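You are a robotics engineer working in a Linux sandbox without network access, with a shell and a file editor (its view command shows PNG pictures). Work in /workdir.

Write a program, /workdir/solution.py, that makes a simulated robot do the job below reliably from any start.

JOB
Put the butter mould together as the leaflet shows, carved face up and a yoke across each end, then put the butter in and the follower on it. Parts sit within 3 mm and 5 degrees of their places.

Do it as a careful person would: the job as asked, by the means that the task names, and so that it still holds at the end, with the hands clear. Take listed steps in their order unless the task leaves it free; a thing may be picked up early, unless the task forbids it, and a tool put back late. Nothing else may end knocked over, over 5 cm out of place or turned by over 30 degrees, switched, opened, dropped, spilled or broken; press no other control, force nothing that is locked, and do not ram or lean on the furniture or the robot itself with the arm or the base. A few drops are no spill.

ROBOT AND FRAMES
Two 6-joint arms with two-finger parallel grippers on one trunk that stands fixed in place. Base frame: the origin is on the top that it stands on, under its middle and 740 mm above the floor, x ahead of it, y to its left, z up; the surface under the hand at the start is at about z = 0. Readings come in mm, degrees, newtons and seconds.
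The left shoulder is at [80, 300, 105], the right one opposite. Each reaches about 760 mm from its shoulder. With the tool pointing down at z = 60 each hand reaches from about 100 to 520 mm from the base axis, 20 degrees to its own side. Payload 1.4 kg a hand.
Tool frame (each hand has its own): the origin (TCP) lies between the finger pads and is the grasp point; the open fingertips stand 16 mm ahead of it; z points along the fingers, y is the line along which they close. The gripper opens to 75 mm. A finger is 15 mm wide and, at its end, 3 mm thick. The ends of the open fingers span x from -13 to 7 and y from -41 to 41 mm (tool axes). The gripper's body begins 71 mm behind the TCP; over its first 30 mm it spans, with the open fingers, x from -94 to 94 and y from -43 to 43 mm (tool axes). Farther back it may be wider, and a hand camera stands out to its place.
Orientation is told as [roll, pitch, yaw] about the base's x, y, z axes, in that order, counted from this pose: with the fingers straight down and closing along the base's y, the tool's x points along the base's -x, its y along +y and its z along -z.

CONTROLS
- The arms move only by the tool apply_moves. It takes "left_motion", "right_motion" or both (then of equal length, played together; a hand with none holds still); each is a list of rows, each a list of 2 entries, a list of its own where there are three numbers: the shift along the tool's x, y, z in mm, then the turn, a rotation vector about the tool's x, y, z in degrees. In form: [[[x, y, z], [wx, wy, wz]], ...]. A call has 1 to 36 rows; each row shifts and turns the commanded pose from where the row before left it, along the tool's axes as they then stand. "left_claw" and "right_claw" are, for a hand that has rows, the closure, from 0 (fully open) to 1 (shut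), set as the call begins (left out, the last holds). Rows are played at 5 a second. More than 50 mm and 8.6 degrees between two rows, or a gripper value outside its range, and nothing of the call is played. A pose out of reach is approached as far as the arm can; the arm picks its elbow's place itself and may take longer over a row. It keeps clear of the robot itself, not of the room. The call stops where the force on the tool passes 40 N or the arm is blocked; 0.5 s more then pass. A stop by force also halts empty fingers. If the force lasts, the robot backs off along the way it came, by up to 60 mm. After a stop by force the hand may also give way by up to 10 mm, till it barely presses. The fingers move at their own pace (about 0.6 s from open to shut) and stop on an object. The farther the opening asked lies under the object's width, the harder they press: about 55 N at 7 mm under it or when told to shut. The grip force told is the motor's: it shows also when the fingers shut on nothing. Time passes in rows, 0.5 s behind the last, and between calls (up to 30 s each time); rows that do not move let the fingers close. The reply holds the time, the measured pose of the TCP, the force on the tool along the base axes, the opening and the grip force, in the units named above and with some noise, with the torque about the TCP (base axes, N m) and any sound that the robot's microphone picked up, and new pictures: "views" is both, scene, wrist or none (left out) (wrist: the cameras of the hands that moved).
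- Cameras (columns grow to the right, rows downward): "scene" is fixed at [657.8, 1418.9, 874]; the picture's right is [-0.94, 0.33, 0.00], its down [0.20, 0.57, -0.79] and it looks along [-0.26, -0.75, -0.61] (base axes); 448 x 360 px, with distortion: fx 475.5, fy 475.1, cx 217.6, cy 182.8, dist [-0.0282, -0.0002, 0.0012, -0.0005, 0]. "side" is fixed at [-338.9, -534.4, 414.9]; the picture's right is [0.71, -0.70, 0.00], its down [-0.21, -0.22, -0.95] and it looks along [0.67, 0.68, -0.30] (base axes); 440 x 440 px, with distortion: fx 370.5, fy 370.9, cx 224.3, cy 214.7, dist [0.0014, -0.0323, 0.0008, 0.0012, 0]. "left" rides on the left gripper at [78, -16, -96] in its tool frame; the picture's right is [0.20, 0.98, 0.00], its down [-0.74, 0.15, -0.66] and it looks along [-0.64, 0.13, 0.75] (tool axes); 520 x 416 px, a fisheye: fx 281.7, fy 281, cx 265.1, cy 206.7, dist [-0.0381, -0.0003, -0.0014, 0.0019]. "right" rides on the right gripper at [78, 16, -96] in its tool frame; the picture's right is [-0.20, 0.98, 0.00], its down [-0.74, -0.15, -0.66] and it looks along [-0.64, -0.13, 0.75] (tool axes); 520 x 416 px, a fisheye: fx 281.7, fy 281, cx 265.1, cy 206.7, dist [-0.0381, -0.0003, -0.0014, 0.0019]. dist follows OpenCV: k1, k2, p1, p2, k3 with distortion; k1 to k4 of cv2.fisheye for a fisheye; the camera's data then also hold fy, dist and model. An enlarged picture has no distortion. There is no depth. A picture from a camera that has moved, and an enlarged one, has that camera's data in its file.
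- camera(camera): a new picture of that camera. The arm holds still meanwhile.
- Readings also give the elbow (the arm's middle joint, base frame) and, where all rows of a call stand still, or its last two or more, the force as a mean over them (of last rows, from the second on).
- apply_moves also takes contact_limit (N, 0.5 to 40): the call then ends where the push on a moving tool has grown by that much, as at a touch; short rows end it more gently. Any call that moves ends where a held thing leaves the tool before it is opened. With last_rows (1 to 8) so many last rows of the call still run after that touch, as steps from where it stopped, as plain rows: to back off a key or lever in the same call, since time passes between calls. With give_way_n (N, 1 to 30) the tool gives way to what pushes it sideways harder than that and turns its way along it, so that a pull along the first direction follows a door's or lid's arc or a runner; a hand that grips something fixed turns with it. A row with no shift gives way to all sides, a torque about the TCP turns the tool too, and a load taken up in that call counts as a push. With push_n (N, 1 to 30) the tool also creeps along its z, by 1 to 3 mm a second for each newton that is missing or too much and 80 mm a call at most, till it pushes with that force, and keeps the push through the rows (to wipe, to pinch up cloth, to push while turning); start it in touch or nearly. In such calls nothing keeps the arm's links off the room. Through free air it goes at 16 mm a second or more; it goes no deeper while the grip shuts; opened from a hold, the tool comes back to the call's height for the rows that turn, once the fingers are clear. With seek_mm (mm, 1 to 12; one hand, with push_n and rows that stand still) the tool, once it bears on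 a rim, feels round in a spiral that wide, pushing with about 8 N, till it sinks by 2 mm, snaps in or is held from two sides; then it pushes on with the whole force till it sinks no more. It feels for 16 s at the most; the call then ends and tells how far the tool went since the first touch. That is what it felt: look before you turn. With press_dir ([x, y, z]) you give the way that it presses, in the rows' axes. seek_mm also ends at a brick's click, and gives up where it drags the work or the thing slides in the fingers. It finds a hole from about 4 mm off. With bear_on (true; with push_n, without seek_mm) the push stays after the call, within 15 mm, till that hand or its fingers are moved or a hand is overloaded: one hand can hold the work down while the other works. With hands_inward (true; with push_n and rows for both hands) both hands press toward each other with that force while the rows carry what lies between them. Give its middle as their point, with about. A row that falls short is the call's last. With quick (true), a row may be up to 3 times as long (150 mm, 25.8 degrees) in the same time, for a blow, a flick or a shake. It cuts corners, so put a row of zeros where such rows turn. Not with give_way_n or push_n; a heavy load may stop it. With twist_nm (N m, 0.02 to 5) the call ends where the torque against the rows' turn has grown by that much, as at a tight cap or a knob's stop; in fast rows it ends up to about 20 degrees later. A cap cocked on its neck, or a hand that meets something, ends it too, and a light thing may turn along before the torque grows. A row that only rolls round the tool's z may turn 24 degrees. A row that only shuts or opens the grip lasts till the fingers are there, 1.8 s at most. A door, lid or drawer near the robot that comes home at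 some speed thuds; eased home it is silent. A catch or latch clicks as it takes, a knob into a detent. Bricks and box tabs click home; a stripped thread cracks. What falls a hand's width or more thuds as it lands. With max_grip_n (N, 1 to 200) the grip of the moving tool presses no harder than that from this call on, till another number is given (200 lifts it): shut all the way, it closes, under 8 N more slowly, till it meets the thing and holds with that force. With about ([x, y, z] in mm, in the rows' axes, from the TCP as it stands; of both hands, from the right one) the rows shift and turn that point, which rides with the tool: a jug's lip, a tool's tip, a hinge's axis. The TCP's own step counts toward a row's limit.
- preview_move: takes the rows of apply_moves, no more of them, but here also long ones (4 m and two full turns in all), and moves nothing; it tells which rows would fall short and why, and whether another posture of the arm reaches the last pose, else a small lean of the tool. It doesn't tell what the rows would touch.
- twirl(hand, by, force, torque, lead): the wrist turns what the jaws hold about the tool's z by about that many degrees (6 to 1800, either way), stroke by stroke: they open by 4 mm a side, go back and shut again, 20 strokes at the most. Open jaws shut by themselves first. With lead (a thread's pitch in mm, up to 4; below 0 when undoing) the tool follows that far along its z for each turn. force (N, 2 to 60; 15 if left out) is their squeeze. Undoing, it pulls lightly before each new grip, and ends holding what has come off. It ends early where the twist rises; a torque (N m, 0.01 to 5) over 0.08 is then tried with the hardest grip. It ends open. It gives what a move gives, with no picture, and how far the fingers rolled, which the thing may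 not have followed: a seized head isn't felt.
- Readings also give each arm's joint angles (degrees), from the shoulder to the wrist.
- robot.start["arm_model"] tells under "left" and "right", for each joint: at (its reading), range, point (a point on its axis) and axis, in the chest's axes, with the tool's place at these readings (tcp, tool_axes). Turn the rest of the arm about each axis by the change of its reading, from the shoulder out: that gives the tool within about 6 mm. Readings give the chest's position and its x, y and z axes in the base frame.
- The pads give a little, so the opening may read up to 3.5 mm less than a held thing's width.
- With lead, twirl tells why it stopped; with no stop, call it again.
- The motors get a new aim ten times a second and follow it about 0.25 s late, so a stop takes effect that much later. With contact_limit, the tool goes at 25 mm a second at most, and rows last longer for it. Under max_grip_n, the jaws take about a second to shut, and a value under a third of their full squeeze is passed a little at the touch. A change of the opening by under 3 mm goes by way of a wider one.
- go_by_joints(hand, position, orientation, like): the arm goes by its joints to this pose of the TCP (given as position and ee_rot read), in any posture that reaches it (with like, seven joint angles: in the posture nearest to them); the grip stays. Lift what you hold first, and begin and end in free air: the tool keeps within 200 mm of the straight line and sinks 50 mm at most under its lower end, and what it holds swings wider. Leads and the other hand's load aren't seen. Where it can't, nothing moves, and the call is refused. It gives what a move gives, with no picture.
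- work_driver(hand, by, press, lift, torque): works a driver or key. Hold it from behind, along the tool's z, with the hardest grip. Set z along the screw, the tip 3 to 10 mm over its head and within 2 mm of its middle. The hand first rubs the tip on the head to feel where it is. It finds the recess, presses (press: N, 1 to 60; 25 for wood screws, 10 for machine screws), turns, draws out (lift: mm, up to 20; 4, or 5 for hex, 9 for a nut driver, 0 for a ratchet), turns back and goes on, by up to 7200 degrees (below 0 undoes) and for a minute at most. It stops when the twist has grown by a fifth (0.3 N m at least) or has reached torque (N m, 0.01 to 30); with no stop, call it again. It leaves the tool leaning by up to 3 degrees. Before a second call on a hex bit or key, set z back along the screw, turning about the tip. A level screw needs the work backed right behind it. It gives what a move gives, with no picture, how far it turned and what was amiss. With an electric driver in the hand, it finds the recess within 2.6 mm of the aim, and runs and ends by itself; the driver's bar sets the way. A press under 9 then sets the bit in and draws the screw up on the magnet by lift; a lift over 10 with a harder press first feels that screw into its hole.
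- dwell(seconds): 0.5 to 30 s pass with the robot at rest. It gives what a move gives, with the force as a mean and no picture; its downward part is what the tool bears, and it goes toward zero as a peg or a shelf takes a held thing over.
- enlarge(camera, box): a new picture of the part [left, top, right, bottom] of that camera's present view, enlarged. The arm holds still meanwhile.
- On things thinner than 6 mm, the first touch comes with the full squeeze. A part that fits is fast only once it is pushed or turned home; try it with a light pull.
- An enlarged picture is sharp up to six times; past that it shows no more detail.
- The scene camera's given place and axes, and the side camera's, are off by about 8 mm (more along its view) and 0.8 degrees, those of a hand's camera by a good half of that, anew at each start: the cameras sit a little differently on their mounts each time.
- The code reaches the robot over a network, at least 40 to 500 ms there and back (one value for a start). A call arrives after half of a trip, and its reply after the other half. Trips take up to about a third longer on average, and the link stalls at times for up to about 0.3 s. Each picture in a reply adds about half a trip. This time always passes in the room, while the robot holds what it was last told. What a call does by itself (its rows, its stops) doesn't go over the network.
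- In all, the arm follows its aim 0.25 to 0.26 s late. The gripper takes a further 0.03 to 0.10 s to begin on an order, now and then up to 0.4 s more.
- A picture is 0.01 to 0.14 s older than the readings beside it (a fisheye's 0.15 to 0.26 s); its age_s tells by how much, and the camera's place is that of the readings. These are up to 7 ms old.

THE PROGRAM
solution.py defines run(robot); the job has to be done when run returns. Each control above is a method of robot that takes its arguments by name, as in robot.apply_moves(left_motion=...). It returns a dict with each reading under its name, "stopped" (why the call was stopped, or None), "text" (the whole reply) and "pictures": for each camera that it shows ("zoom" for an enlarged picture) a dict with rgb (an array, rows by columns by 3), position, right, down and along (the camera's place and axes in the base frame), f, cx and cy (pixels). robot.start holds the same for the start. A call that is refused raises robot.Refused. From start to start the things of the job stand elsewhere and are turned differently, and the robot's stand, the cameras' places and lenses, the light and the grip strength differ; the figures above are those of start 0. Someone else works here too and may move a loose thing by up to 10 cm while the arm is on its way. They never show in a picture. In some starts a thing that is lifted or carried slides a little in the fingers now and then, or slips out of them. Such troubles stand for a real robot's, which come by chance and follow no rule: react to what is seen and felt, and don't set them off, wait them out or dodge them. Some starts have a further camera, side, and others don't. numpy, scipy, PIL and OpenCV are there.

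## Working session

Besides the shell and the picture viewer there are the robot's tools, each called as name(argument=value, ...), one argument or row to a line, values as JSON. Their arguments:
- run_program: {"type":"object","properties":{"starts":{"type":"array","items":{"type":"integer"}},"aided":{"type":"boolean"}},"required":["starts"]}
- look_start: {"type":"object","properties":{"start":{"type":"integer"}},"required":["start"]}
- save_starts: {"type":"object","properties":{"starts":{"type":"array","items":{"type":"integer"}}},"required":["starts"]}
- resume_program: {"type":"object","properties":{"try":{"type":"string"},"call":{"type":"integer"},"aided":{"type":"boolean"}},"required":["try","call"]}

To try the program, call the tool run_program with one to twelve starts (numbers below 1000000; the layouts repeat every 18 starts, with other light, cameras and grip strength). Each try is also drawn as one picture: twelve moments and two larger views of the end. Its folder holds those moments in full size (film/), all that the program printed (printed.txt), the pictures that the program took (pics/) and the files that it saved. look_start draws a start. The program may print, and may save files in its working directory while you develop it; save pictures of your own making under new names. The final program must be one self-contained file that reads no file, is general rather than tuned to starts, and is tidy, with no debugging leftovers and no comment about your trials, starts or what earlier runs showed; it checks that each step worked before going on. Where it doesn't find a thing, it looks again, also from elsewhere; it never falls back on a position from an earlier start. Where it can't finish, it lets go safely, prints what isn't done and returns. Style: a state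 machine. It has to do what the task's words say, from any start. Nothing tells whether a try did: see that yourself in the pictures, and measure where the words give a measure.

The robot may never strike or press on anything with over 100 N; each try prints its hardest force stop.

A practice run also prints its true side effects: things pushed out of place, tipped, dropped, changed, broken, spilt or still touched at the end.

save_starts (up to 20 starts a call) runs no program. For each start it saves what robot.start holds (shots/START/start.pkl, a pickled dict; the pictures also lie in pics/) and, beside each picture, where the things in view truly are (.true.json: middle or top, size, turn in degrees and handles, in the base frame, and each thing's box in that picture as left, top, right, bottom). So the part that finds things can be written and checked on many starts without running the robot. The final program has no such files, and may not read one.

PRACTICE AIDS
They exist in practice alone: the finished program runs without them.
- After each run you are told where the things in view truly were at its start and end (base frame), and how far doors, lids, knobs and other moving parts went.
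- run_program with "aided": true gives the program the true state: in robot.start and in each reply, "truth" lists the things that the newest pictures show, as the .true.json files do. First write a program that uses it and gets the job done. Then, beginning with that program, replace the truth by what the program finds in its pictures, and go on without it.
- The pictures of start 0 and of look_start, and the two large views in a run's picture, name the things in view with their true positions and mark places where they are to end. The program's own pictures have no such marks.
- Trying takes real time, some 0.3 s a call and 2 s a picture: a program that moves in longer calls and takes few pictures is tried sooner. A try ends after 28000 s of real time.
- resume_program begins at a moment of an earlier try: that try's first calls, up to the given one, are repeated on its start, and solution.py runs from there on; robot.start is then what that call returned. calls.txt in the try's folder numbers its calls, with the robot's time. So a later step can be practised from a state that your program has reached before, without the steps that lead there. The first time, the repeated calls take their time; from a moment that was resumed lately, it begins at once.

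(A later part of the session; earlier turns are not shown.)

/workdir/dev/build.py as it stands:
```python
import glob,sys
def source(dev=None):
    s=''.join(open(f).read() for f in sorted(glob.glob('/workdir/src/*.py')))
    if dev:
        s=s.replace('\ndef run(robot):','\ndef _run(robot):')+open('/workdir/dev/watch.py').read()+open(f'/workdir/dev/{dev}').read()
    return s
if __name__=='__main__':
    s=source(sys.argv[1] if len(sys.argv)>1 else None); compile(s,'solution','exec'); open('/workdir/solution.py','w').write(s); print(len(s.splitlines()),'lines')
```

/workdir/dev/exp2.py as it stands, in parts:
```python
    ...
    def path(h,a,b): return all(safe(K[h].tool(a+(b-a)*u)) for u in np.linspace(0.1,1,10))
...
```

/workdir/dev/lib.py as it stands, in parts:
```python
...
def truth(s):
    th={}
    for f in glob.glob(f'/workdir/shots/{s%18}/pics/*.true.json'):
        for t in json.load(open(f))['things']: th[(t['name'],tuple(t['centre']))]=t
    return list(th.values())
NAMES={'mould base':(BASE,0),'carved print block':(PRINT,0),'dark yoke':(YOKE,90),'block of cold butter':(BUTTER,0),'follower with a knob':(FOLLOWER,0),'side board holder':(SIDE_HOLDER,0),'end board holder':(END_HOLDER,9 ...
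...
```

```bash
cd /workdir; cat src/d_vision.py src/e_belief.py
```

```text
# ---------------------------------------------------------------- pictures

RANDOM = np.random.default_rng(0)


class Lens:
    """A hand's fisheye. Points are in the camera's axes: right, down, along."""

    def __init__(self, data):
        self.focal, self.centre = np.array([data["f"], data["fy"]]), np.array([data["cx"], data["cy"]])
        self.bend = np.r_[data["dist"][::-1], 1]
        self.size = data["rgb"].shape[1::-1]

    def project(self, points):
        off_axis = np.hypot(points[..., 0], points[..., 1]) + 1e-9
        angle = np.arctan2(off_axis, points[..., 2])
        scale = angle * np.polyval(self.bend, np.minimum(angle, 1.3) ** 2) / off_axis
        return points[..., :2] * scale[..., None] * self.focal + self.centre

    def rays(self, pixels):
        offset = (pixels - self.centre) / self.focal
        angle = bent = np.linalg.norm(offset, axis=1)
        for _ in range(4):
            angle = bent / np.polyval(self.bend, angle ** 2)
        return np.column_stack([unit(offset) * np.sin(angle)[:, None], np.cos(angle)])

    def clear_view(self, solids):
        """For each pixel, how many pixels it lies from the rim of the picture and from these solids."""
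        width, height = self.size[0] // 4, self.size[1] // 4
        pixels = np.mgrid[:width, :height].T.reshape(-1, 2) * 4 + 1.5
        free = (first_hits(solids, self.rays(pixels))[1] < 0) & (np.linalg.norm(pixels - self.centre, axis=1) < 278)
        free = cv2.resize(free.reshape(height, width).astype(np.uint8), self.size, interpolation=cv2.INTER_NEAREST)
        return cv2.distanceTransform(np.pad(free, 1), cv2.DIST_L2, 3)[1:-1, 1:-1]


def lookup(layer, pixels):
    """The layer's values at a two-dimensional array of pixels; zero outside."""
    return cv2.remap(layer, np.asarray(pixels, np.float32), None, cv2.INTER_LINEAR)


@dataclass
class Fit:
    pose: np.ndarray
    information: np.ndarray     # of a twist of that pose, from the edges alone
    pull: np.ndarray            # what the edges still ask for at that pose
    quality: float              # the share of the visible creases that the picture shows


class Picture:
    """Fits solid models to the edges in one picture of a hand's camera."""

    def __init__(self, rgb, lens, clear):
        self.lens, self.clear = lens, clear
        self.image = cv2.GaussianBlur(rgb.astype(np.float32), (0, 0), 0.7)
        self.slopes = [cv2.Sobel(self.image, cv2.CV_32F, *order, ksize=3, scale=1 / 8) for order in ((1, 0), (0, 1))]
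        soft = cv2.GaussianBlur(self.image, (0, 0), 0.8)
        self.darkness = 0.25 * np.log(110 / (soft.mean(2) + 10))
        warmth = (soft[..., 0] - soft[..., 2]) / (soft.sum(2) + 20)
        hue = np.log(soft + 6) @ np.float32([1, -2, 1])
        table = (warmth < -0.035) & (clear > 3)
        tint = [np.median(layer[table]) if table.sum() > 2000 else usual for layer, usual in ((warmth, -0.085), (hue, -0.07))]
        self.warmth, self.hue = warmth - tint[0] - 0.085, hue - tint[1]

    def at(self, layer, points):
        return lookup(layer, self.lens.project(points)[None])[0] if len(points) else np.zeros(0)

    def shows(self, points):
        return self.at(self.clear, points) > 3

    def looks_like(self, kind, shape, T, others):
        """Whether the picture has the kind's colour where the shape would be."""
        points = apply(T, shape.points[::3] - 4 * shape.normals[::3])
        points = points[self.shows(points)]
        points = points[first_hits([(shape, T), *others], unit(points))[1] == 0]
        return (len(points) > 5 and np.mean(self.at(self.warmth, points) > 0) > 0.8
                and kind.hues[0] < np.median(self.at(self.hue, points)) < kind.hues[1])

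    def _creases_in_view(self, shape, T, others, most):
        """Pixels on visible creases, their normals, how a twist moves them, and on which side the background lies."""
        points = apply(T, shape.points)
        chosen = RANDOM.permutation(np.flatnonzero(self.shows(points)))[:2 * most]
        solids = [(shape, T), *others]
        chosen = chosen[first_hits(solids, unit(points[chosen]))[0] > np.linalg.norm(points[chosen], axis=1) - 0.6][:most]
        points = points[chosen]
        pixels = self.lens.project(points)
        along = unit(self.lens.project(points + 0.1 * shape.tangents[chosen] @ T[:3, :3].T) - pixels)
        normals = along[:, ::-1] * (-1, 1)
        shifts = np.einsum("kij,ij->ik", self.lens.project(points + 0.01 * T[:3, :3].T[:, None]) - pixels, normals) * 100
        behind, ahead = (first_hits(solids, self.lens.rays(pixels + step * normals))[1] < 0 for step in (-1.5, 1.5))
        return pixels, normals, np.hstack([shifts, np.cross(shape.points[chosen], shifts)]), 1 * behind - 1 * ahead

    def _edges_across(self, pixels, normals, outline, offsets, cue):
        """Along each normal: the edge strength, and how well an edge there would suit. The cue is high on the thing."""
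        across, along = normals[:, None], normals[:, None, ::-1] * (-1, 1)
        line = pixels[:, None] + across * offsets[:, None]
        slope = np.stack([sum(lookup(s, line + step * along) for step in (-1.5, 0, 1.5)) / 3 for s in self.slopes], -1)
        strength, aslant = (np.linalg.norm((slope * way[:, :, None]).sum(3), axis=2) for way in (across, along))
        contrast = np.maximum(strength - aslant, 0) / (lookup(self.image, line).mean(2) + 30)
        rise = (lookup(cue, line + 2.5 * across) - lookup(cue, line - 2.5 * across)) * outline[:, None]
        suits = np.where(outline[:, None], np.clip(rise / 0.12, 0, 1), 0.6 * np.clip(lookup(cue, line) / 0.05, 0, 1))
        return strength, suits * contrast ** 2 / (contrast ** 2 + 0.04 ** 2)

    def _search(self, shape, T, covariance, others, cue):
        """The best pose within the covariance, by rounds of ever narrower random draws."""
        pixels, normals, J, outline = self._creases_in_view(shape, T, others, 250)
        if len(pixels) < 20:
            return T
        reach = int(min(70, 3 * np.sqrt(((J @ covariance) * J).sum(1).max()) + 3))
        suits = self._edges_across(pixels, normals, outline, np.arange(-reach, reach + 1.0), cue)[1]
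        mean, scatter, stiffness = np.zeros(6), covariance, np.linalg.inv(covariance)
        for _ in range(9):
            blur = 0.35 * np.sqrt(((J @ scatter) * J).sum(1).mean())
            if blur < 0.15:
                break
            layer = cv2.GaussianBlur(maximum_filter1d(suits, 2 * int(blur / 2) + 1, axis=1), (0, 1), max(0.7 * blur, 0.4))
            draws = RANDOM.multivariate_normal(mean, scatter, 1200, check_valid="ignore")
            columns = np.clip(np.rint(draws @ J.T) + reach, 0, 2 * reach).astype(int)
            score = 100 * layer[np.arange(len(J)), columns].mean(1) - 0.25 * ((draws @ stiffness) * draws).sum(1)
            best = draws[np.argsort(-score)[:50]]
            mean, scatter = best.mean(0), 1.2 * np.cov(best.T) + 0.1 * scatter
        return T @ from_twist(mean)

    def fit(self, shape, expected, covariance, others=(), dark=False):
        """The pose of a wooden, yellow or dark thing near the expected one; None if too little of it is in view."""
        cue = self.darkness if dark else self.warmth
        T = self._search(shape, expected, covariance, others, cue)
        T = self._search(shape, T, covariance / 9, others, cue)
        stiffness, offsets = np.linalg.inv(covariance), np.arange(-6, 6.1, 0.5)
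        for width in (2.5, 1.5, 1.0):
            pixels, normals, J, outline = self._creases_in_view(shape, T, others, 500)
            if len(pixels) < 20:
                return None
            strength, suits = self._edges_across(pixels, normals, outline, offsets, cue)
            before, at, after = strength[:, :-2], strength[:, 1:-1], strength[:, 2:]
            peaks = ((at > before) & (at >= after)) * suits[:, 1:-1]
            places = offsets[1:-1] + 0.5 * np.clip(0.5 * (before - after) / (before - 2 * at + after - 1e-6), -0.5, 0.5)
            step, drift, rows = np.zeros(6), to_twist(inverse(expected) @ T), np.arange(len(J))
            for _ in range(5):
                weights = peaks * np.exp(-0.5 * ((places - (J @ step)[:, None]) / width) ** 2)
                best = weights.argmax(1)
                weight, found = weights[rows, best], places[rows, best]
                information, pull = (J.T * weight) @ J / 2, J.T @ (weight * found) / 2
                step = np.linalg.solve(information + stiffness, pull - stiffness @ drift)
            T = T @ from_twist(step)
        return Fit(T, information, pull - information @ step, (weight > 0.2).mean())


class Overhead:
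    """A picture cast onto the table plane: 1 on warm things, 0 on the blue table, a half where it tells nothing."""

    CELL, HALF = 2, 260

    def __init__(self, picture, camera, explained):
        self.camera, self.eye = camera, camera[:3, 3]
        self.places = (np.mgrid[:2 * self.HALF, :2 * self.HALF].T - self.HALF) * self.CELL + self.eye[:2]
        pixels = picture.lens.project(apply(inverse(camera), np.pad(self.places, ((0, 0), (0, 0), (0, 1)))))
        warmth = lookup(picture.warmth, pixels)
        self.seen = lookup(picture.clear, pixels) > 2
        self.table = self.seen & (warmth < -0.045)
        self.pale = self.seen & (np.abs(warmth) < 0.04) & (lookup(picture.darkness, pixels) < 0)
        top = np.zeros(self.seen.shape, np.uint8)
        blue = cv2.findNonZero(cv2.erode(self.table.astype(np.uint8), np.ones((9, 9))))
        if blue is not None:
            cv2.fillConvexPoly(top, cv2.convexHull(blue), 1)
        telling = self.seen & (cv2.dilate(top, np.ones((25, 25))) > 0) & (lookup(picture.lens.clear_view(explained), pixels) > 0)
        self.layer = cv2.GaussianBlur(np.where(telling, np.clip((warmth + 0.035) / 0.1, 0, 1), 0.5), (0, 0), 0.7)

    def _under(self, spots, points):
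        """The layer behind each point of a thing set down at each (x, y, yaw)."""
        x, y, yaw = spots.astype(np.float32).T[:, :, None]
        stretch = np.float32(self.eye[2] / (self.eye[2] - points[:, 2]) / self.CELL)
        u, v = np.float32(points[:, :2].T)
        column = (x - np.float32(self.eye[0]) + np.cos(yaw) * u - np.sin(yaw) * v) * stretch
        row = (y - np.float32(self.eye[1]) + np.sin(yaw) * u + np.cos(yaw) * v) * stretch
        return self.layer[tuple(np.clip(i + self.HALF + 0.5, 0, 2 * self.HALF - 1).astype(np.int32) for i in (row, column))]

    def spot(self, shape):
        """Poses, standing on the table, in which the shape's outline suits the picture; the best first."""
        creases = shape.creases[RANDOM.permutation(len(shape.creases))[:160]]
        inner, outer = (creases[:, 0] + step * creases[:, 2] for step in (-4, 5))
        near = cv2.dilate((self.layer > 0.8).astype(np.uint8), np.ones((21, 21)))[::2, ::2] > 0
        places = (self.places[::2, ::2][near] - self.eye[:2]) * (1 - shape.middle[2] / self.eye[2]) + self.eye[:2]
        spots = np.column_stack([np.repeat(places, 48, axis=0), RANDOM.uniform(0, 2 * np.pi, 48 * len(places))])
        for count, least in ((3, 0.6), (14, 0.75)):
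            spots = spots[self._under(spots, inner[:count]).mean(1) > least]
        spots = spots[RANDOM.permutation(len(spots))[:20000]]
        for jitter in (3, 1.5, 0):
            score = 1.5 * self._under(spots, inner).mean(1) - self._under(spots, outer).mean(1)
            spots = spots[np.argsort(-score)[:300]]
            spots = spots[np.sort(np.unique(np.round(spots / (12, 12, 0.3)), axis=0, return_index=True)[1])][:40]
            if jitter:
                spots = np.repeat(spots, 40, axis=0)
                spots += RANDOM.normal(0, jitter, spots.shape) * (1, 1, 1.5 / shape.radius)
        rated = []
        for x, y, yaw in spots[:25]:
            T, here = flat(x, y, 0, yaw / DEG), np.array([[x, y, yaw]])
            beside = outer[first_hits([(shape, pose(-self.eye) @ T)], unit(apply(T, outer) - self.eye))[1] < 0]
            covered, free = self._under(here, inner).mean(), 1 - self._under(here, beside).sum() / max(len(beside), 1)
            if covered > 0.8 and free > 0.68:
                rated.append((covered + free, T))
        return [T for _, T in sorted(rated, key=lambda entry: -entry[0])]


# ---------------------------------------------------------------- what is believed

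class Frame:
    """A pose within a parent frame, or within the base frame. Its error is a twist in the parent's axes."""

    parent = local = span = None

    def lineage(self):
        return (self.parent.lineage() if self.parent else []) + [self]

    def pose(self):
        return self.parent.pose() @ self.local if self.parent else self.local

    def basis(self):
        """What its error does to it, as a twist in its own axes."""
        return adjoint(inverse(self.local))

    def nudge(self, error):
        self.local = self.local @ from_twist(self.basis() @ error)


class Linkage(Frame):
    """The tool as the joints carry it. Its error is how far each joint stands from its reading."""

    def __init__(self, kinematics):
        self.kinematics, self.readings, self.offsets = kinematics, np.zeros(6), np.zeros(6)

    def basis(self):
        return self.kinematics.jacobian(self.readings + self.offsets)

    def nudge(self, error):
        self.offsets = self.offsets + error
        self.local = self.kinematics.tool(self.readings + self.offsets)


class Belief:
    """An iterated Kalman filter over a tree of frames: it calibrates the arms while it locates the things."""

    def __init__(self):
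        self.frames, self.covariance = [], np.zeros((0, 0))
        self.ground = Frame()
        self.place(self.ground, None, np.eye(4), np.zeros((6, 6)))

    def place(self, frame, parent, local, covariance):
        """Sets a frame anew and forgets what was known of it."""
        if frame.span is None:
            frame.span = slice(len(self.covariance), len(self.covariance) + 6)
            self.frames.append(frame)
            self.covariance = np.pad(self.covariance, (0, 6))
        frame.parent, frame.local = parent, local
        self.loosen(frame, covariance, keep=0)

    def loosen(self, frame, covariance, keep=1):
        """Adds doubt, given in the frame's own axes or, for a linkage, by its joints."""
        carry = np.eye(6) if isinstance(frame, Linkage) else adjoint(frame.local)
        self.covariance[frame.span] *= keep
        self.covariance[:, frame.span] *= keep
        self.covariance[frame.span, frame.span] += carry @ covariance @ carry.T

    def _relation(self, frame, viewer):
        J = np.zeros((6, len(self.covariance)))
        for sign, end in ((1, frame), (-1, viewer)):
            for link in end.lineage():
                J[:, link.span] += sign * adjoint(link.pose()) @ link.basis()
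        return inverse(viewer.pose()) @ frame.pose(), adjoint(inverse(frame.pose())) @ J

    def expect(self, frame, viewer):
        """The frame's pose in the viewer's axes, and its covariance."""
        T, J = self._relation(frame, viewer)
        return T, J @ self.covariance @ J.T

    def fuse(self, frame, viewer, fit, noise):
        damping = np.linalg.inv(np.eye(6) + fit.information @ noise)
        information, pull = damping @ fit.information, damping @ fit.pull
        total = np.zeros(len(self.covariance))
        for _ in range(3):
            T, J = self._relation(frame, viewer)
            shared = self.covariance @ J.T
            gain = shared @ np.linalg.inv(np.eye(6) + information @ J @ shared)
            step = gain @ (pull - information @ (to_twist(inverse(fit.pose) @ T) - J @ total)) - total
            for each in self.frames:
                each.nudge(step[each.span])
            total += step
        self.covariance -= gain @ information @ shared.T
        self.covariance = (self.covariance + self.covariance.T) / 2
```

```bash
cd /workdir; cat src/f_arm.py src/g_scene.py
```

```text
# ---------------------------------------------------------------- an arm

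WOBBLE = spread(1.2, 0.25)      # what steady joint offsets leave unexplained of the tool's pose
WIDEST = 75
STILL = [[0, 0, 0], [0, 0, 0]]


class Setback(Exception):
    """A step did not go as planned."""


def surface_points(shape, spacing):
    """Points over a shape's surface, about so far apart."""
    lattice = box(*(np.linspace(a, b, int((b - a) / spacing) + 2) for a, b in zip(shape.low, shape.high)))
    depth = shape.distance(lattice)
    return np.vstack([lattice[(depth > -spacing / 2) & (depth < 0.01)], shape.points[::int(spacing / 3)], shape.corners])


FINGER_POINTS = surface_points(FINGERS[1], 7)
BODY_POINTS = np.vstack([surface_points(PALM, 18), surface_points(CAMERA_CASE, 18)])


def hand_points(opening):
    finger = FINGER_POINTS + (0, opening / 2, 0)
    return np.vstack([finger, finger * (1, -1, 1), BODY_POINTS])


class Arm:
    """Moves one arm through joint readings, and keeps its frames in the belief up to date."""

    def __init__(self, robot, belief, hand):
        self.robot, self.belief, self.hand = robot, belief, hand
        self.kinematics = Kinematics(robot.start, hand)
        self.linkage, self.tool, self.camera = Linkage(self.kinematics), Frame(), Frame()
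        self.command = self.reading = tool_reading(robot.start, hand)
        self.held, self.calibrated = None, False
        self.shot = robot.start["pictures"][hand]
        self.lens = Lens(self.shot)
        axes = Rotation.from_matrix(np.column_stack([self.shot[way] for way in ("right", "down", "along")]))
        belief.place(self.linkage, None, self.reading, np.eye(6) * 2.2 ** 2)
        belief.place(self.tool, self.linkage, np.eye(4), WOBBLE)
        belief.place(self.camera, self.tool, inverse(self.reading) @ pose(self.shot["position"], axes.as_matrix()), spread(5, 0.45))
        self.note(robot.start)

    @property
    def joints(self):
        return self.linkage.readings

    def note(self, reply):
        reading = tool_reading(reply, self.hand)
        moved = to_twist(inverse(self.reading) @ reading)
        keep = np.exp(-np.linalg.norm(moved * (1, 1, 1, 200, 200, 200)) / 250)
        self.belief.loosen(self.tool, (1 - keep ** 2) * WOBBLE, keep)
        self.tool.local = from_twist(keep * to_twist(self.tool.local))
        self.reading, self.opening = reading, reply[self.hand + "_grip_width"]
        self.linkage.readings = self.kinematics.solve(reading)[0]
        self.linkage.nudge(0)
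        self.shot = (reply.get("pictures") or {}).get(self.hand)

    def solve(self, T):
        """The joint readings at which the tool truly stands at T, and the room left to the limits."""
        return self.kinematics.solve(T @ inverse(self.tool.local), self.linkage.offsets)

    def tool_at(self, joints):
        return self.kinematics.tool(joints + self.linkage.offsets) @ self.tool.local

    def steps(self, waypoints, pace):
        """Poses to command along straight lines between the joint waypoints, at most pace mm apart."""
        poses = []
        for a, b in zip(waypoints, waypoints[1:]):
            probes = [self.kinematics.tool(q) for q in np.linspace(a, b, 7)]
            moves = np.array([to_twist(inverse(A) @ B) for A, B in zip(probes, probes[1:])]) * 6
            shift, swing = np.linalg.norm(moves[:, :3], axis=1).max(), np.linalg.norm(moves[:, 3:], axis=1).max()
            count = int(np.ceil(max(shift / pace, swing / DEG / min(pace / 4, 7.5), 1e-9)))
            poses += [self.kinematics.tool(q) for q in np.linspace(a, b, count + 1)[1:]]
        return poses

    @staticmethod
    def rows(poses):
        twists = [to_twist(inverse(A) @ B) for A, B in zip(poses, poses[1:])]
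        return [[twist[:3].tolist(), (twist[3:] / DEG).tolist()] for twist in twists]

    def play(self, poses, opening=None, look=False, **options):
        """Commands the poses, one a row. Raises a Setback where the arm is stopped or falls short."""
        if opening is not None:
            options[self.hand + "_claw"] = float(np.clip(1 - opening / WIDEST, 0, 1))
        poses = list(poses) or [self.command]
        poses += poses[-1:] * (2 if look else 0)
        for first in range(0, len(poses), 36):
            part = poses[first:first + 36]
            options[self.hand + "_motion"] = self.rows([self.command] + part)
            reply = self.robot.apply_moves(views="wrist" if look and first + 36 >= len(poses) else "none", **options)
            self.command = part[-1]
            self.note(reply)
            trouble = reply["stopped"] or next((key for key in reply if "out of reach" in key), None)
            if trouble:
                self.command = self.reading
                raise Setback(f"the {self.hand} arm was stopped: {trouble}")

    def travel(self, waypoints, pace=40, **options):
        """Goes through free air. A command that has come to lie far from the reading is set back onto it."""
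        self.play(self.steps([self.kinematics.solve(self.command)[0], *waypoints], pace), **options)
        lead = to_twist(inverse(self.reading) @ self.command)
        if np.linalg.norm(lead[:3]) > 7 or np.linalg.norm(lead[3:]) > 3 * DEG:
            self.command = self.reading

    def picture(self):
        """The picture from where the arm stands. The fingers in it tell where the camera sits."""
        if self.shot is None:
            self.note(self.robot.camera(camera=self.hand))
        if not self.calibrated and self.opening > 60:
            expected, covariance = self.belief.expect(self.tool, self.camera)
            roots = Shape.of(box((-94, 9), (-70, 70), (-101, -42)))
            picture = Picture(self.shot["rgb"], self.lens, self.lens.clear_view([(roots, expected)]))
            fit = picture.fit(Shape.joined(finger_solids(self.opening)), expected, covariance, dark=True)
            if fit and fit.quality > 0.6:
                self.belief.fuse(self.tool, self.camera, fit, spread(0.4, 0.5))
                self.calibrated = True
        return Picture(self.shot["rgb"], self.lens, self.clear_view(self.opening))

    def clear_view(self, opening):
        tool = inverse(self.camera.local)
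        return self.lens.clear_view([(shape, tool @ T) for shape, T in [*finger_solids(opening), (PALM, np.eye(4))]])


# ---------------------------------------------------------------- the scene

FIT_NOISE = spread(0.25, 0.12)
FLAT_ON_TOP = spread([0.6, 0.6, 0.3], [0.3, 0.3, 0.5])      # a part in its holder or on its seat


class Thing(Frame):
    def __init__(self, kind):
        self.kind, self.shape = kind, kind.shape
        self.lost = True        # its place is not known, or it is no longer there
        self.seat = None        # the number of the seat that it has been put on


class Scene:
    """Finds the things in the hands' pictures and keeps track of them."""

    def __init__(self, robot):
        self.belief = Belief()
        self.arms = [Arm(robot, self.belief, hand) for hand in HANDS]
        self.base = Thing(BASE)
        self.things = [self.base]
        for kind in (SIDE_HOLDER, END_HOLDER):
            holder = Thing(kind)
            self.things.append(holder)
            for place in kind.rack[1]:
                self.things.append(Thing(kind.rack[0]))
                self.things[-1].lost = False
                self.belief.place(self.things[-1], holder, place, FLAT_ON_TOP)
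        self.things += [Thing(kind) for kind in (PRINT, FOLLOWER, BUTTER, YOKE, YOKE)]

    def known(self, thing):
        return not any(getattr(link, "lost", False) for link in thing.lineage())

    def riders(self, thing):
        return [other for other in self.things if other.parent is thing and not other.lost]

    def bulk(self, thing):
        """Its shape with all that stands in it."""
        return Shape.joined([(thing.shape, np.eye(4))] + [(rider.shape, rider.local) for rider in self.riders(thing)])

    def solids(self, viewer=np.eye(4), without=()):
        return [(thing.shape, inverse(viewer) @ thing.pose()) for thing in self.things if self.known(thing) and thing not in without]

    def track(self, picture, arm, thing, alone=False):
        """Refines a thing's pose, by default with its riders. False if it is not there; None if it is out of view."""
        shape, group = (thing.shape, [thing]) if alone else (self.bulk(thing), [thing, *self.riders(thing)])
        others = self.solids(arm.camera.pose(), group)
        expected, covariance = self.belief.expect(thing, arm.camera)
        points = apply(expected, shape.points[::5])
        hidden = first_hits(others, unit(points))[0] < np.linalg.norm(points, axis=1) - 15
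        in_view = np.mean(picture.shows(points) & ~hidden)
        doubt = np.sqrt(np.trace(covariance[:3, :3]))
        if in_view < np.interp(doubt, (4, 12), (0.2, 0.6)) or np.linalg.norm(expected[:3, 3]) > 600:
            return None
        fit = picture.fit(shape, expected, 1.5 * covariance + spread(0.7, 0.3), others)
        if fit is None:
            return None
        if fit.quality < 0.5 or not picture.looks_like(thing.kind, shape, fit.pose, others):
            return False if in_view > 0.5 else None
        self.belief.fuse(thing, arm.camera, fit, FIT_NOISE * (3 if len(group) > 1 else 1))
        return True

    def detect(self, picture, arm, thing, overhead):
        """Looks for a lost thing anywhere on the table in this picture."""
        shape, camera = self.bulk(thing), arm.camera.pose()
        lying = spread([8, 8, 5], [7, 7, 6]) if thing.kind is BUTTER else spread([8, 8, 0.3], [0.2, 0.2, 6])
        viewing = self.belief.expect(self.belief.ground, arm.camera)[1]
        others, fits = self.solids(camera), []
        for T in overhead.spot(shape)[:3]:
            if picture.looks_like(thing.kind, shape, inverse(camera) @ T, others):
                carry = adjoint(inverse(T))
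                fit = picture.fit(shape, inverse(camera) @ T, lying + carry @ viewing @ carry.T, others)
                if fit and fit.quality > 0.62:
                    fits.append((fit, T))
        if fits:
            fit, T = max(fits, key=lambda entry: entry[0].quality)
            seen = camera @ fit.pose
            self.belief.place(thing, None, flat(*seen[:2, 3], 0, yaw_of(seen)), lying + spread([40, 40, 0], [0, 0, 10]))
            self.belief.fuse(thing, arm.camera, fit, 3 * FIT_NOISE)
            thing.lost = False
        return bool(fits)

    def study(self, arm):
        """Tracks all that stands on the table in the arm's picture, and looks for what is lost."""
        picture = arm.picture()
        for thing in self.things:
            if thing.parent is None and not thing.lost and self.track(picture, arm, thing) is False:
                thing.lost = True
        overhead = None
        for thing in self.things:
            if thing.lost:
                overhead = overhead or Overhead(picture, arm.camera.pose(), self.solids(arm.camera.pose()))
                if self.detect(picture, arm, thing, overhead):
                    overhead = None
        return picture
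```

```bash
cd /workdir; cat dev/lib.py dev/det.py dev/survey1.py dev/mock1.py dev/mont.py dev/topview.py; ls runs; ls shots/0 shots/0/*; nproc; free -g
```

```text
import os
for v in('OMP_NUM_THREADS','OPENBLAS_NUM_THREADS'): os.environ[v]='1'
import sys,pickle,time,glob,json
sys.path.insert(0,'/workdir/dev')
import build
open('/workdir/dev/_all.py','w').write(build.source())
from _all import *
cv2.setNumThreads(1)
np.set_printoptions(precision=2,suppress=True,linewidth=190)
def tile(ims,out,cols=2):
    h=max(i.shape[0] for i in ims); w=max(i.shape[1] for i in ims); rows=-(-len(ims)//cols)
    W=np.zeros((rows*h,cols*w,3),np.uint8)
    for k,i in enumerate(ims): W[k//cols*h:k//cols*h+i.shape[0],k%cols*w:k%cols*w+i.shape[1]]=i
    cv2.imwrite(out,W[...,::-1])
def overlay(pic,rgb,items,scale=1.5,gain=1.3):
    im=cv2.resize(np.clip(rgb*gain,0,255).astype(np.uint8),None,fx=scale,fy=scale,interpolation=cv2.INTER_CUBIC)
    for k,(sh,T) in enumerate(items):
        for p in pic._creases_in_view(sh,T,[x for j,x in enumerate(items) if j!=k],3000)[0]:
            x,y=((p+0.5)*scale-0.5).round().astype(int); im[y,x]=(0,255,0)
    return im
def tw(T): return to_twist(T)/[1,1,1,DEG,DEG,DEG]
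def truth(s):
    th={}
    for f in glob.glob(f'/workdir/shots/{s%18}/pics/*.true.json'):
        for t in json.load(open(f))['things']: th[(t['name'],tuple(t['centre']))]=t
    return list(th.values())
NAMES={'mould base':(BASE,0),'carved print block':(PRINT,0),'dark yoke':(YOKE,90),'block of cold butter':(BUTTER,0),'follower with a knob':(FOLLOWER,0),'side board holder':(SIDE_HOLDER,0),'end board holder':(END_HOLDER,90)}
def true_poses(s):
    return [(NAMES[t['name']][0],flat(*t['centre'][:2],max(0,t['centre'][2]-18) if 'butter' in t['name'] else 0,t['yaw']+NAMES[t['name']][1])) for t in truth(s) if t['name'] in NAMES]
class Stub:
    Refused=RuntimeError
    def __init__(s,st): s.start=st
from lib import *
def err(t,tp):
    T=t.pose(); best=None
    for k,G in tp:
        if k is t.kind:
            e=np.r_[T[:3,3]-G[:3,3],(yaw_of(T)-yaw_of(G)+90)%180-90]
            if best is None or np.linalg.norm(e)<np.linalg.norm(best): best=e
    return best
for s in sys.argv[1:]:
    d=f'/workdir/runs/007_start{s}'; s=int(s); log=pickle.load(open(d+'/log.pkl','rb')); S=Scene(Stub(log[0][2])); tp=true_poses(s)
    for a in S.arms: a.picture()
    i=0; ev=[]; t0=time.time()
    for n,kw,r in log[1:]:
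        for a in S.arms:
            a.note(r)
            if a.shot is None: continue
            before=[(t.lost,None if t.local is None else t.local.copy()) for t in S.things]; S.study(a)
            for t,(l,T) in zip(S.things,before):
                nm=t.kind.name[:4]
                if l and not t.lost: e=err(t,tp); ev.append(f'{i}+{nm}'+('(BAD %s)'%e.round() if np.abs(e[:2]).max()>35 or abs(e[3])>9 else ''))
                elif t.lost and not l: ev.append(f'{i}-{nm}')
                elif not l and np.abs(T-t.local).max()>30: ev.append(f'{i}~{nm}')
            i+=1
    E=np.array([err(t,tp) for t in S.things if not t.lost and t.parent is None])
    print(s,' '.join(ev),'| MISSING' if any(t.lost for t in S.things) else '|',[t.kind.name for t in S.things if t.lost],'max err',np.abs(E).max(0),'sw sd',[np.sqrt(S.belief.covariance[a.linkage.span,a.linkage.span][0,0]).round(2).item() for a in S.arms],'%.0f s'%(time.time()-t0),flush=True)

def body(robot):
    import os; print(os.getcwd())
    B=Belief(); arms=[Arm(robot,B,h) for h in HANDS]
    hp=hand_points(10); hull=hp[ConvexHull(hp).vertices]
    for a in arms: a.picture()
    park={a.hand:a.kinematics.solve(pose((0,0,0))@flat(*a.kinematics.foot[:2],0,50*np.sign(a.kinematics.foot[1]))@pose((250,0,190),rot(Y*-20*DEG)@DOWN))[0] for a in arms}
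    def safe(a,q):
        P=apply(a.tool_at(q),hull); return P[:,2].min()>108 and (P[:,0]-0.3*P[:,2]).max()<470
    for a in arms: a.travel([a.joints+[0,-8,0,0,0,0],park[a.hand]],opening=8)
    cells=box(np.arange(20,560,40),np.arange(-660,900,40),[15]); feet=np.array([a.kinematics.foot[:2] for a in arms])
    d=np.linalg.norm(cells[:,None,:2]-feet,axis=2).min(1); need=(d>90)*(d<560)*np.where(cells[:,0]>90,1,.4)*np.where(cells[:,1]>-480,1,.3)
    for a in arms:
        n=12000; foot=a.kinematics.foot; az=RANDOM.uniform(-100,100,n)*DEG; r=RANDOM.uniform(200,480,n)
        T=np.tile(np.eye(4),(n,1,1)); T[:,:3,3]=np.column_stack([foot[0]+r*np.cos(az),foot[1]+r*np.sin(az),RANDOM.uniform(130,330,n)])
        T[:,:3,:3]=rot(RANDOM.normal(0,0.45,(n,3))*(1,1,0))@rot(np.outer(RANDOM.uniform(-np.pi,np.pi,n),Z))@DOWN
        q,room=a.solve(T); P=np.einsum('nij,kj->nki',T[:,:3,:3],hull)+T[:,None,:3,3]
        ok=(room>6)&(P[...,2].min(1)>125)&((P[...,0]-0.3*P[...,2]).max(1)<450)&(np.linalg.norm(P[...,:2]-foot[:2],axis=2).min(1)>110)&(np.linalg.norm(P[...,:2]-(20,0),axis=2).min(1)>130)&((P[...,1]*np.sign(foot[1])).min(1)>-120)
        q,C=q[ok][:1200],T[ok][:1200]@a.camera.local
        v=np.einsum('nji,nkj->nki',C[:,:3,:3],cells-C[:,None,:3,3]); dist=np.linalg.norm(v,axis=2)
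        vis=np.clip(lookup(a.clear_view(8),a.lens.project(v))*dist/282/70,0,1)**2*np.clip((600-dist)/150,0,1)*np.clip((C[:,2,3,None]/dist-0.5)/0.2,0,1)
        for k in range(7):
            sc=vis@need; sc=sc/(1+np.abs(q-a.joints).max(1)/250)
            for i in np.argsort(-sc)[:30]:
                mid=(a.joints+q[i])/2+[0,-12,-5,-10,0,0]
                path=next((p for p in([q[i]],[mid,q[i]]) if all(safe(a,u) and a.solve(a.tool_at(u))[1]>2 for s,e in zip([a.joints]+p,p) for u in np.linspace(s,e,10)[1:])),None)
                if path: break
            if not path: break
            try: a.travel(path,look=True)
            except Setback as e: print(e)
            print(a.hand,ok.sum(),q[i].round(0),'gain %.0f left %.0f'%(vis[i]@need,need.sum())) if k==6 else 0; need=need*(1-0.85*vis[i])
        a.travel([(a.joints+park[a.hand])/2+[0,-12,-5,-10,0,0],park[a.hand]])
def run(robot):
    _guard(robot,body,420)
import os
for v in('OMP_NUM_THREADS','OPENBLAS_NUM_THREADS'): os.environ[v]='1'
import sys,pickle,json,glob; sys.path.insert(0,'/workdir'); os.chdir('/tmp')
import solution as S, numpy as np
from scipy.spatial.transform import Rotation
for s in sys.argv[1:]:
  st=pickle.load(open(f'/workdir/shots/{s}/start.pkl','rb'))
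  class R:
    Refused=RuntimeError; start=st; cmd={h:S.tool_reading(st,h) for h in S.HANDS}; w={h:75 for h in S.HANDS}; t=0; K={h:S.Kinematics(st,h) for h in S.HANDS}
    def __getattr__(s,n):
        def f(**k):
            r=dict(st,stopped=None,text='every row is in reach',pictures={})
            for h in S.HANDS:
                if n=='apply_moves' and h+'_motion' in k:
                    assert 0<len(k[h+'_motion'])<=36; R.t+=len(k[h+'_motion'])/5+.8
                    for a,b in k[h+'_motion']:
                        assert np.linalg.norm(a)<50 and np.linalg.norm(b)<8.6,(a,b)
                        s.cmd[h]=s.cmd[h]@S.from_twist(np.r_[a,np.array(b)*S.DEG]); assert s.K[h].solve(s.cmd[h])[1]>0
                    if h+'_claw' in k: s.w[h]=75*(1-k[h+'_claw'])
                    if k.get('views')=='wrist': r['pictures'][h]=st['pictures'][h]
                if n=='camera': r['pictures']=st['pictures']
                T=s.cmd[h]; r[h+'_position']=T[:3,3]; r[h+'_ee_rot']=Rotation.from_matrix(T[:3,:3]@S.DOWN).as_euler('xyz',degrees=True); r[h+'_grip_width']=s.w[h]
            return r
        return f
  S.run(R()); print('sim time %.0f'%R.t)
import sys
from PIL import Image
def mont(files,out,cols=3,scale=1.0):
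    ims=[Image.open(f).convert('RGB') for f in files]
    w=int(max(i.size[0] for i in ims)*scale); h=int(max(i.size[1] for i in ims)*scale)
    rows=(len(ims)+cols-1)//cols
    W=Image.new('RGB',(cols*w,rows*h))
    for j,im in enumerate(ims):
        W.paste(im.resize((int(im.size[0]*scale),int(im.size[1]*scale)),Image.LANCZOS),((j%cols)*w,(j//cols)*h))
    W.save(out)
if __name__=='__main__':
    mont(sys.argv[4:],sys.argv[1],int(sys.argv[2]),float(sys.argv[3]))
import json,glob,pickle,numpy as np,cv2
ims=[]
for s in range(18):
    th={}
    for f in glob.glob(f'/workdir/shots/{s}/pics/*.true.json'):
        for t in json.load(open(f))['things']: th[(t['name'],tuple(t['centre']))]=t
    k=0.28; im=np.full((270,430,3),255,np.uint8)
    P=lambda x,y:(int((900-y)*k),int((800-x)*k))
    for ay in(300,-300):
        cv2.circle(im,P(60,ay),int(470*k),(200,200,200),1); cv2.circle(im,P(60,ay),int(50*k),(0,0,0),-1)
    col={'block':(0,200,255),'carved':(0,0,255),'dark':(0,0,90),'end':(0,160,0),'follower':(255,0,255),'leaflet':(150,150,150),'marble':(200,200,100),'mould':(255,0,0),'side':(0,120,200)}
    for t in th.values():
        a=np.radians(t['yaw']); c,sn=np.cos(a),np.sin(a); w,h=t['size'][0]/2,t['size'][1]/2
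        pts=np.array([P(t['centre'][0]+c*u-sn*v,t['centre'][1]+sn*u+c*v) for u,v in((w,h),(-w,h),(-w,-h),(w,-h))])
        cv2.polylines(im,[pts],True,col.get(t['name'].split()[0],(100,100,100)),1,cv2.LINE_AA)
    cv2.putText(im,str(s),(5,20),0,0.7,(0,0,0),2); cv2.rectangle(im,(0,0),(429,269),(0,0,0),1)
    ims.append(im)
cv2.imwrite('/workdir/dev/m1.png',np.vstack([np.hstack(ims[i:i+4]) if i<16 else np.hstack(ims[16:]+[ims[0]*0+255]*2) for i in range(0,18,4)]))
002_start2
003_start12
004_start2
005_start2
005_start20
006_start10
006_start2
006_start6
006_start8
007_start0
007_start1
007_start11
007_start13
007_start14
007_start16
007_start3
007_start4
007_start5
007_start7
007_start8
007_start9
shots/0/start.pkl

shots/0:
pics
start.pkl

shots/0/pics:
000_left.json
000_left.png
000_left.true.json
000_right.json
000_right.png
000_right.true.json
000_scene.json
000_scene.png
000_scene.true.json
000_side.json
000_side.png
000_side.true.json
2
               total        used        free      shared  buff/cache   available
Mem:               3           0           3           0           0           3
Swap:              0           0           0
```

View /workdir/start0/pics/000_scene.png

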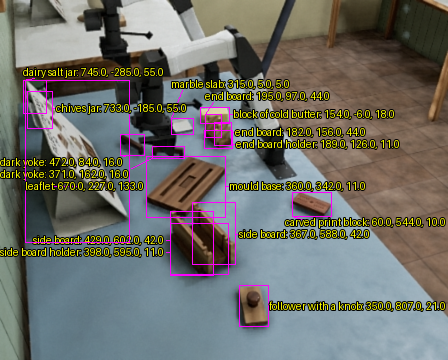

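View /workdir/start0/pics/000_side.png

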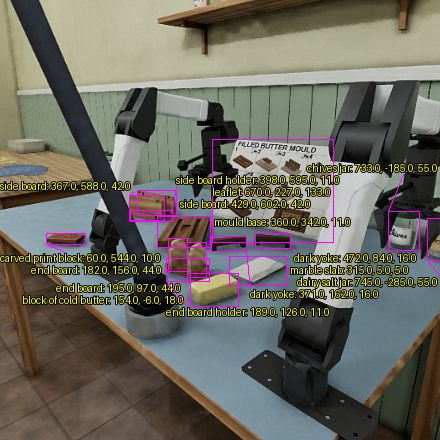

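```bash
cd /workdir; timeout 60 python3 dev/topview.py; python3 - <<'E'
import sys; sys.path.insert(0,'dev')
from lib import *
for s in range(18):
    out=[]
    for t in truth(s):
        n=t['name']
        if n in NAMES or n in('leaflet','marble slab'):
            c=t['centre']; out.append('%s(%d,%d,%d)'%({'mould base':'BASE','carved print block':'pr','dark yoke':'yk','block of cold butter':'bu','follower with a knob':'fo','side board holder':'SH','end board holder':'EH','leaflet':'lf','marble slab':'sl'}[n],c[0],c[1],t['yaw']))
    print(s,' '.join(sorted(out)))
E
```

```text
0 BASE(360,342,41) EH(189,126,-78) SH(398,595,-77) bu(154,-6,-11) fo(350,807,77) lf(670,227,-84) pr(60,544,-54) sl(315,5,-90) yk(371,162,62) yk(472,84,28)
1 BASE(401,169,-40) EH(310,-32,-130) SH(456,414,-68) bu(143,-172,20) fo(187,242,6) lf(688,138,-86) pr(250,466,16) sl(315,-195,-90) yk(422,-204,-157) yk(445,-62,105)
2 BASE(318,41,107) EH(238,-166,-102) SH(410,297,-65) bu(452,-158,10) fo(396,496,11) lf(658,10,-87) pr(178,243,-14) sl(315,-295,-90) yk(354,-155,6) yk(451,133,178)
3 BASE(181,517,71) EH(369,209,-72) SH(382,556,-70) bu(393,-49,91) fo(450,753,-42) pr(418,327,-31) sl(414,34,-86) yk(180,221,165) yk(403,400,93)
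4 BASE(250,319,119) EH(273,69,-75) SH(408,559,-104) bu(198,-92,-124) fo(30,452,-137) lf(630,263,-87) pr(279,751,-35) sl(179,-52,-94) yk(379,23,45) yk(453,212,-82)
5 BASE(339,-177,-92) EH(179,-250,-123) SH(375,104,-85) bu(146,-493,105) fo(158,-28,145) lf(672,-37,-96) pr(221,171,37) sl(196,-524,-116) yk(470,-105,-24) yk(521,-405,-50)
6 BASE(263,137,75) EH(280,-63,-99) SH(461,401,-102) bu(158,-91,-169) fo(133,478,-80) lf(650,106,-91) pr(300,341,-122) sl(315,-195,-90) yk(426,-67,90) yk(463,151,-159)
7 BASE(303,178,164) EH(367,-44,-70) SH(452,440,-69) bu(268,-186,-66) fo(83,431,-180) lf(668,106,-100) pr(266,432,140) sl(214,-232,-89) yk(459,147,5) yk(462,-8,22)
8 BASE(282,4,-74) EH(250,-215,-77) SH(340,260,-90) bu(379,-265,84) fo(463,229,12) lf(599,-36,-91) pr(156,183,-179) sl(265,-345,-90) yk(435,-28,26) yk(446,-188,-16)
9 BASE(341,-61,149) EH(237,-247,-90) SH(418,231,-80) bu(238,-461,-123) fo(53,120,-83) lf(622,73,-83) pr(119,-116,85) sl(201,-396,-77) yk(334,-233,-90) yk(403,-303,64)
10 BASE(298,138,-90) EH(262,-57,-84) SH(415,360,-96) bu(208,-254,117) fo(328,608,154) lf(655,80,-90) pr(263,332,-9) sl(315,-195,-90) yk(448,5,95) yk(478,-125,48)
11 BASE(167,42,-73) EH(346,-195,-118) SH(355,182,-75) bu(136,-465,-152) fo(507,255,-69) lf(682,-151,-86) pr(467,-105,-78) sl(214,-406,-81) yk(268,-277,-170) yk(399,-385,148)
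12 BASE(392,58,-4) EH(204,-122,-82) SH(439,276,-63) bu(349,-211,-97) fo(200,371,-7) lf(670,29,-87) pr(274,210,-106) sl(315,-345,-90) yk(412,-206,-11) yk(453,-86,-162)
13 BASE(267,140,-163) EH(242,-46,-82) SH(444,425,-112) bu(452,-219,-70) fo(168,410,-80) lf(671,168,-87) pr(70,527,78) sl(315,-195,-90) yk(489,61,-147) yk(499,-113,-59)
14 BASE(302,39,-89) EH(292,-164,-75) SH(353,271,-98) bu(367,-374,-96) fo(233,426,-161) lf(676,-24,-81) pr(216,217,28) sl(304,-315,-124) yk(395,-26,3) yk(453,-139,160)
15 BASE(342,-37,-92) EH(266,-232,-107) SH(371,238,-87) bu(175,-388,126) fo(141,85,89) lf(673,8,-92) pr(474,70,-97) sl(258,-433,-109) yk(219,-77,7) yk(427,-229,67)
16 BASE(315,50,-90) EH(202,-80,-82) SH(380,295,-87) bu(396,-290,136) fo(221,459,35) lf(673,59,-99) pr(149,86,-124) sl(439,-249,-116) yk(438,-2,-12) yk(461,169,98)
17 BASE(324,180,-161) EH(250,-16,-64) SH(368,424,-92) bu(147,-103,-75) fo(220,556,99) lf(647,78,-79) pr(165,417,153) sl(315,-195,-90) yk(389,40,111) yk(463,-134,-8)
```

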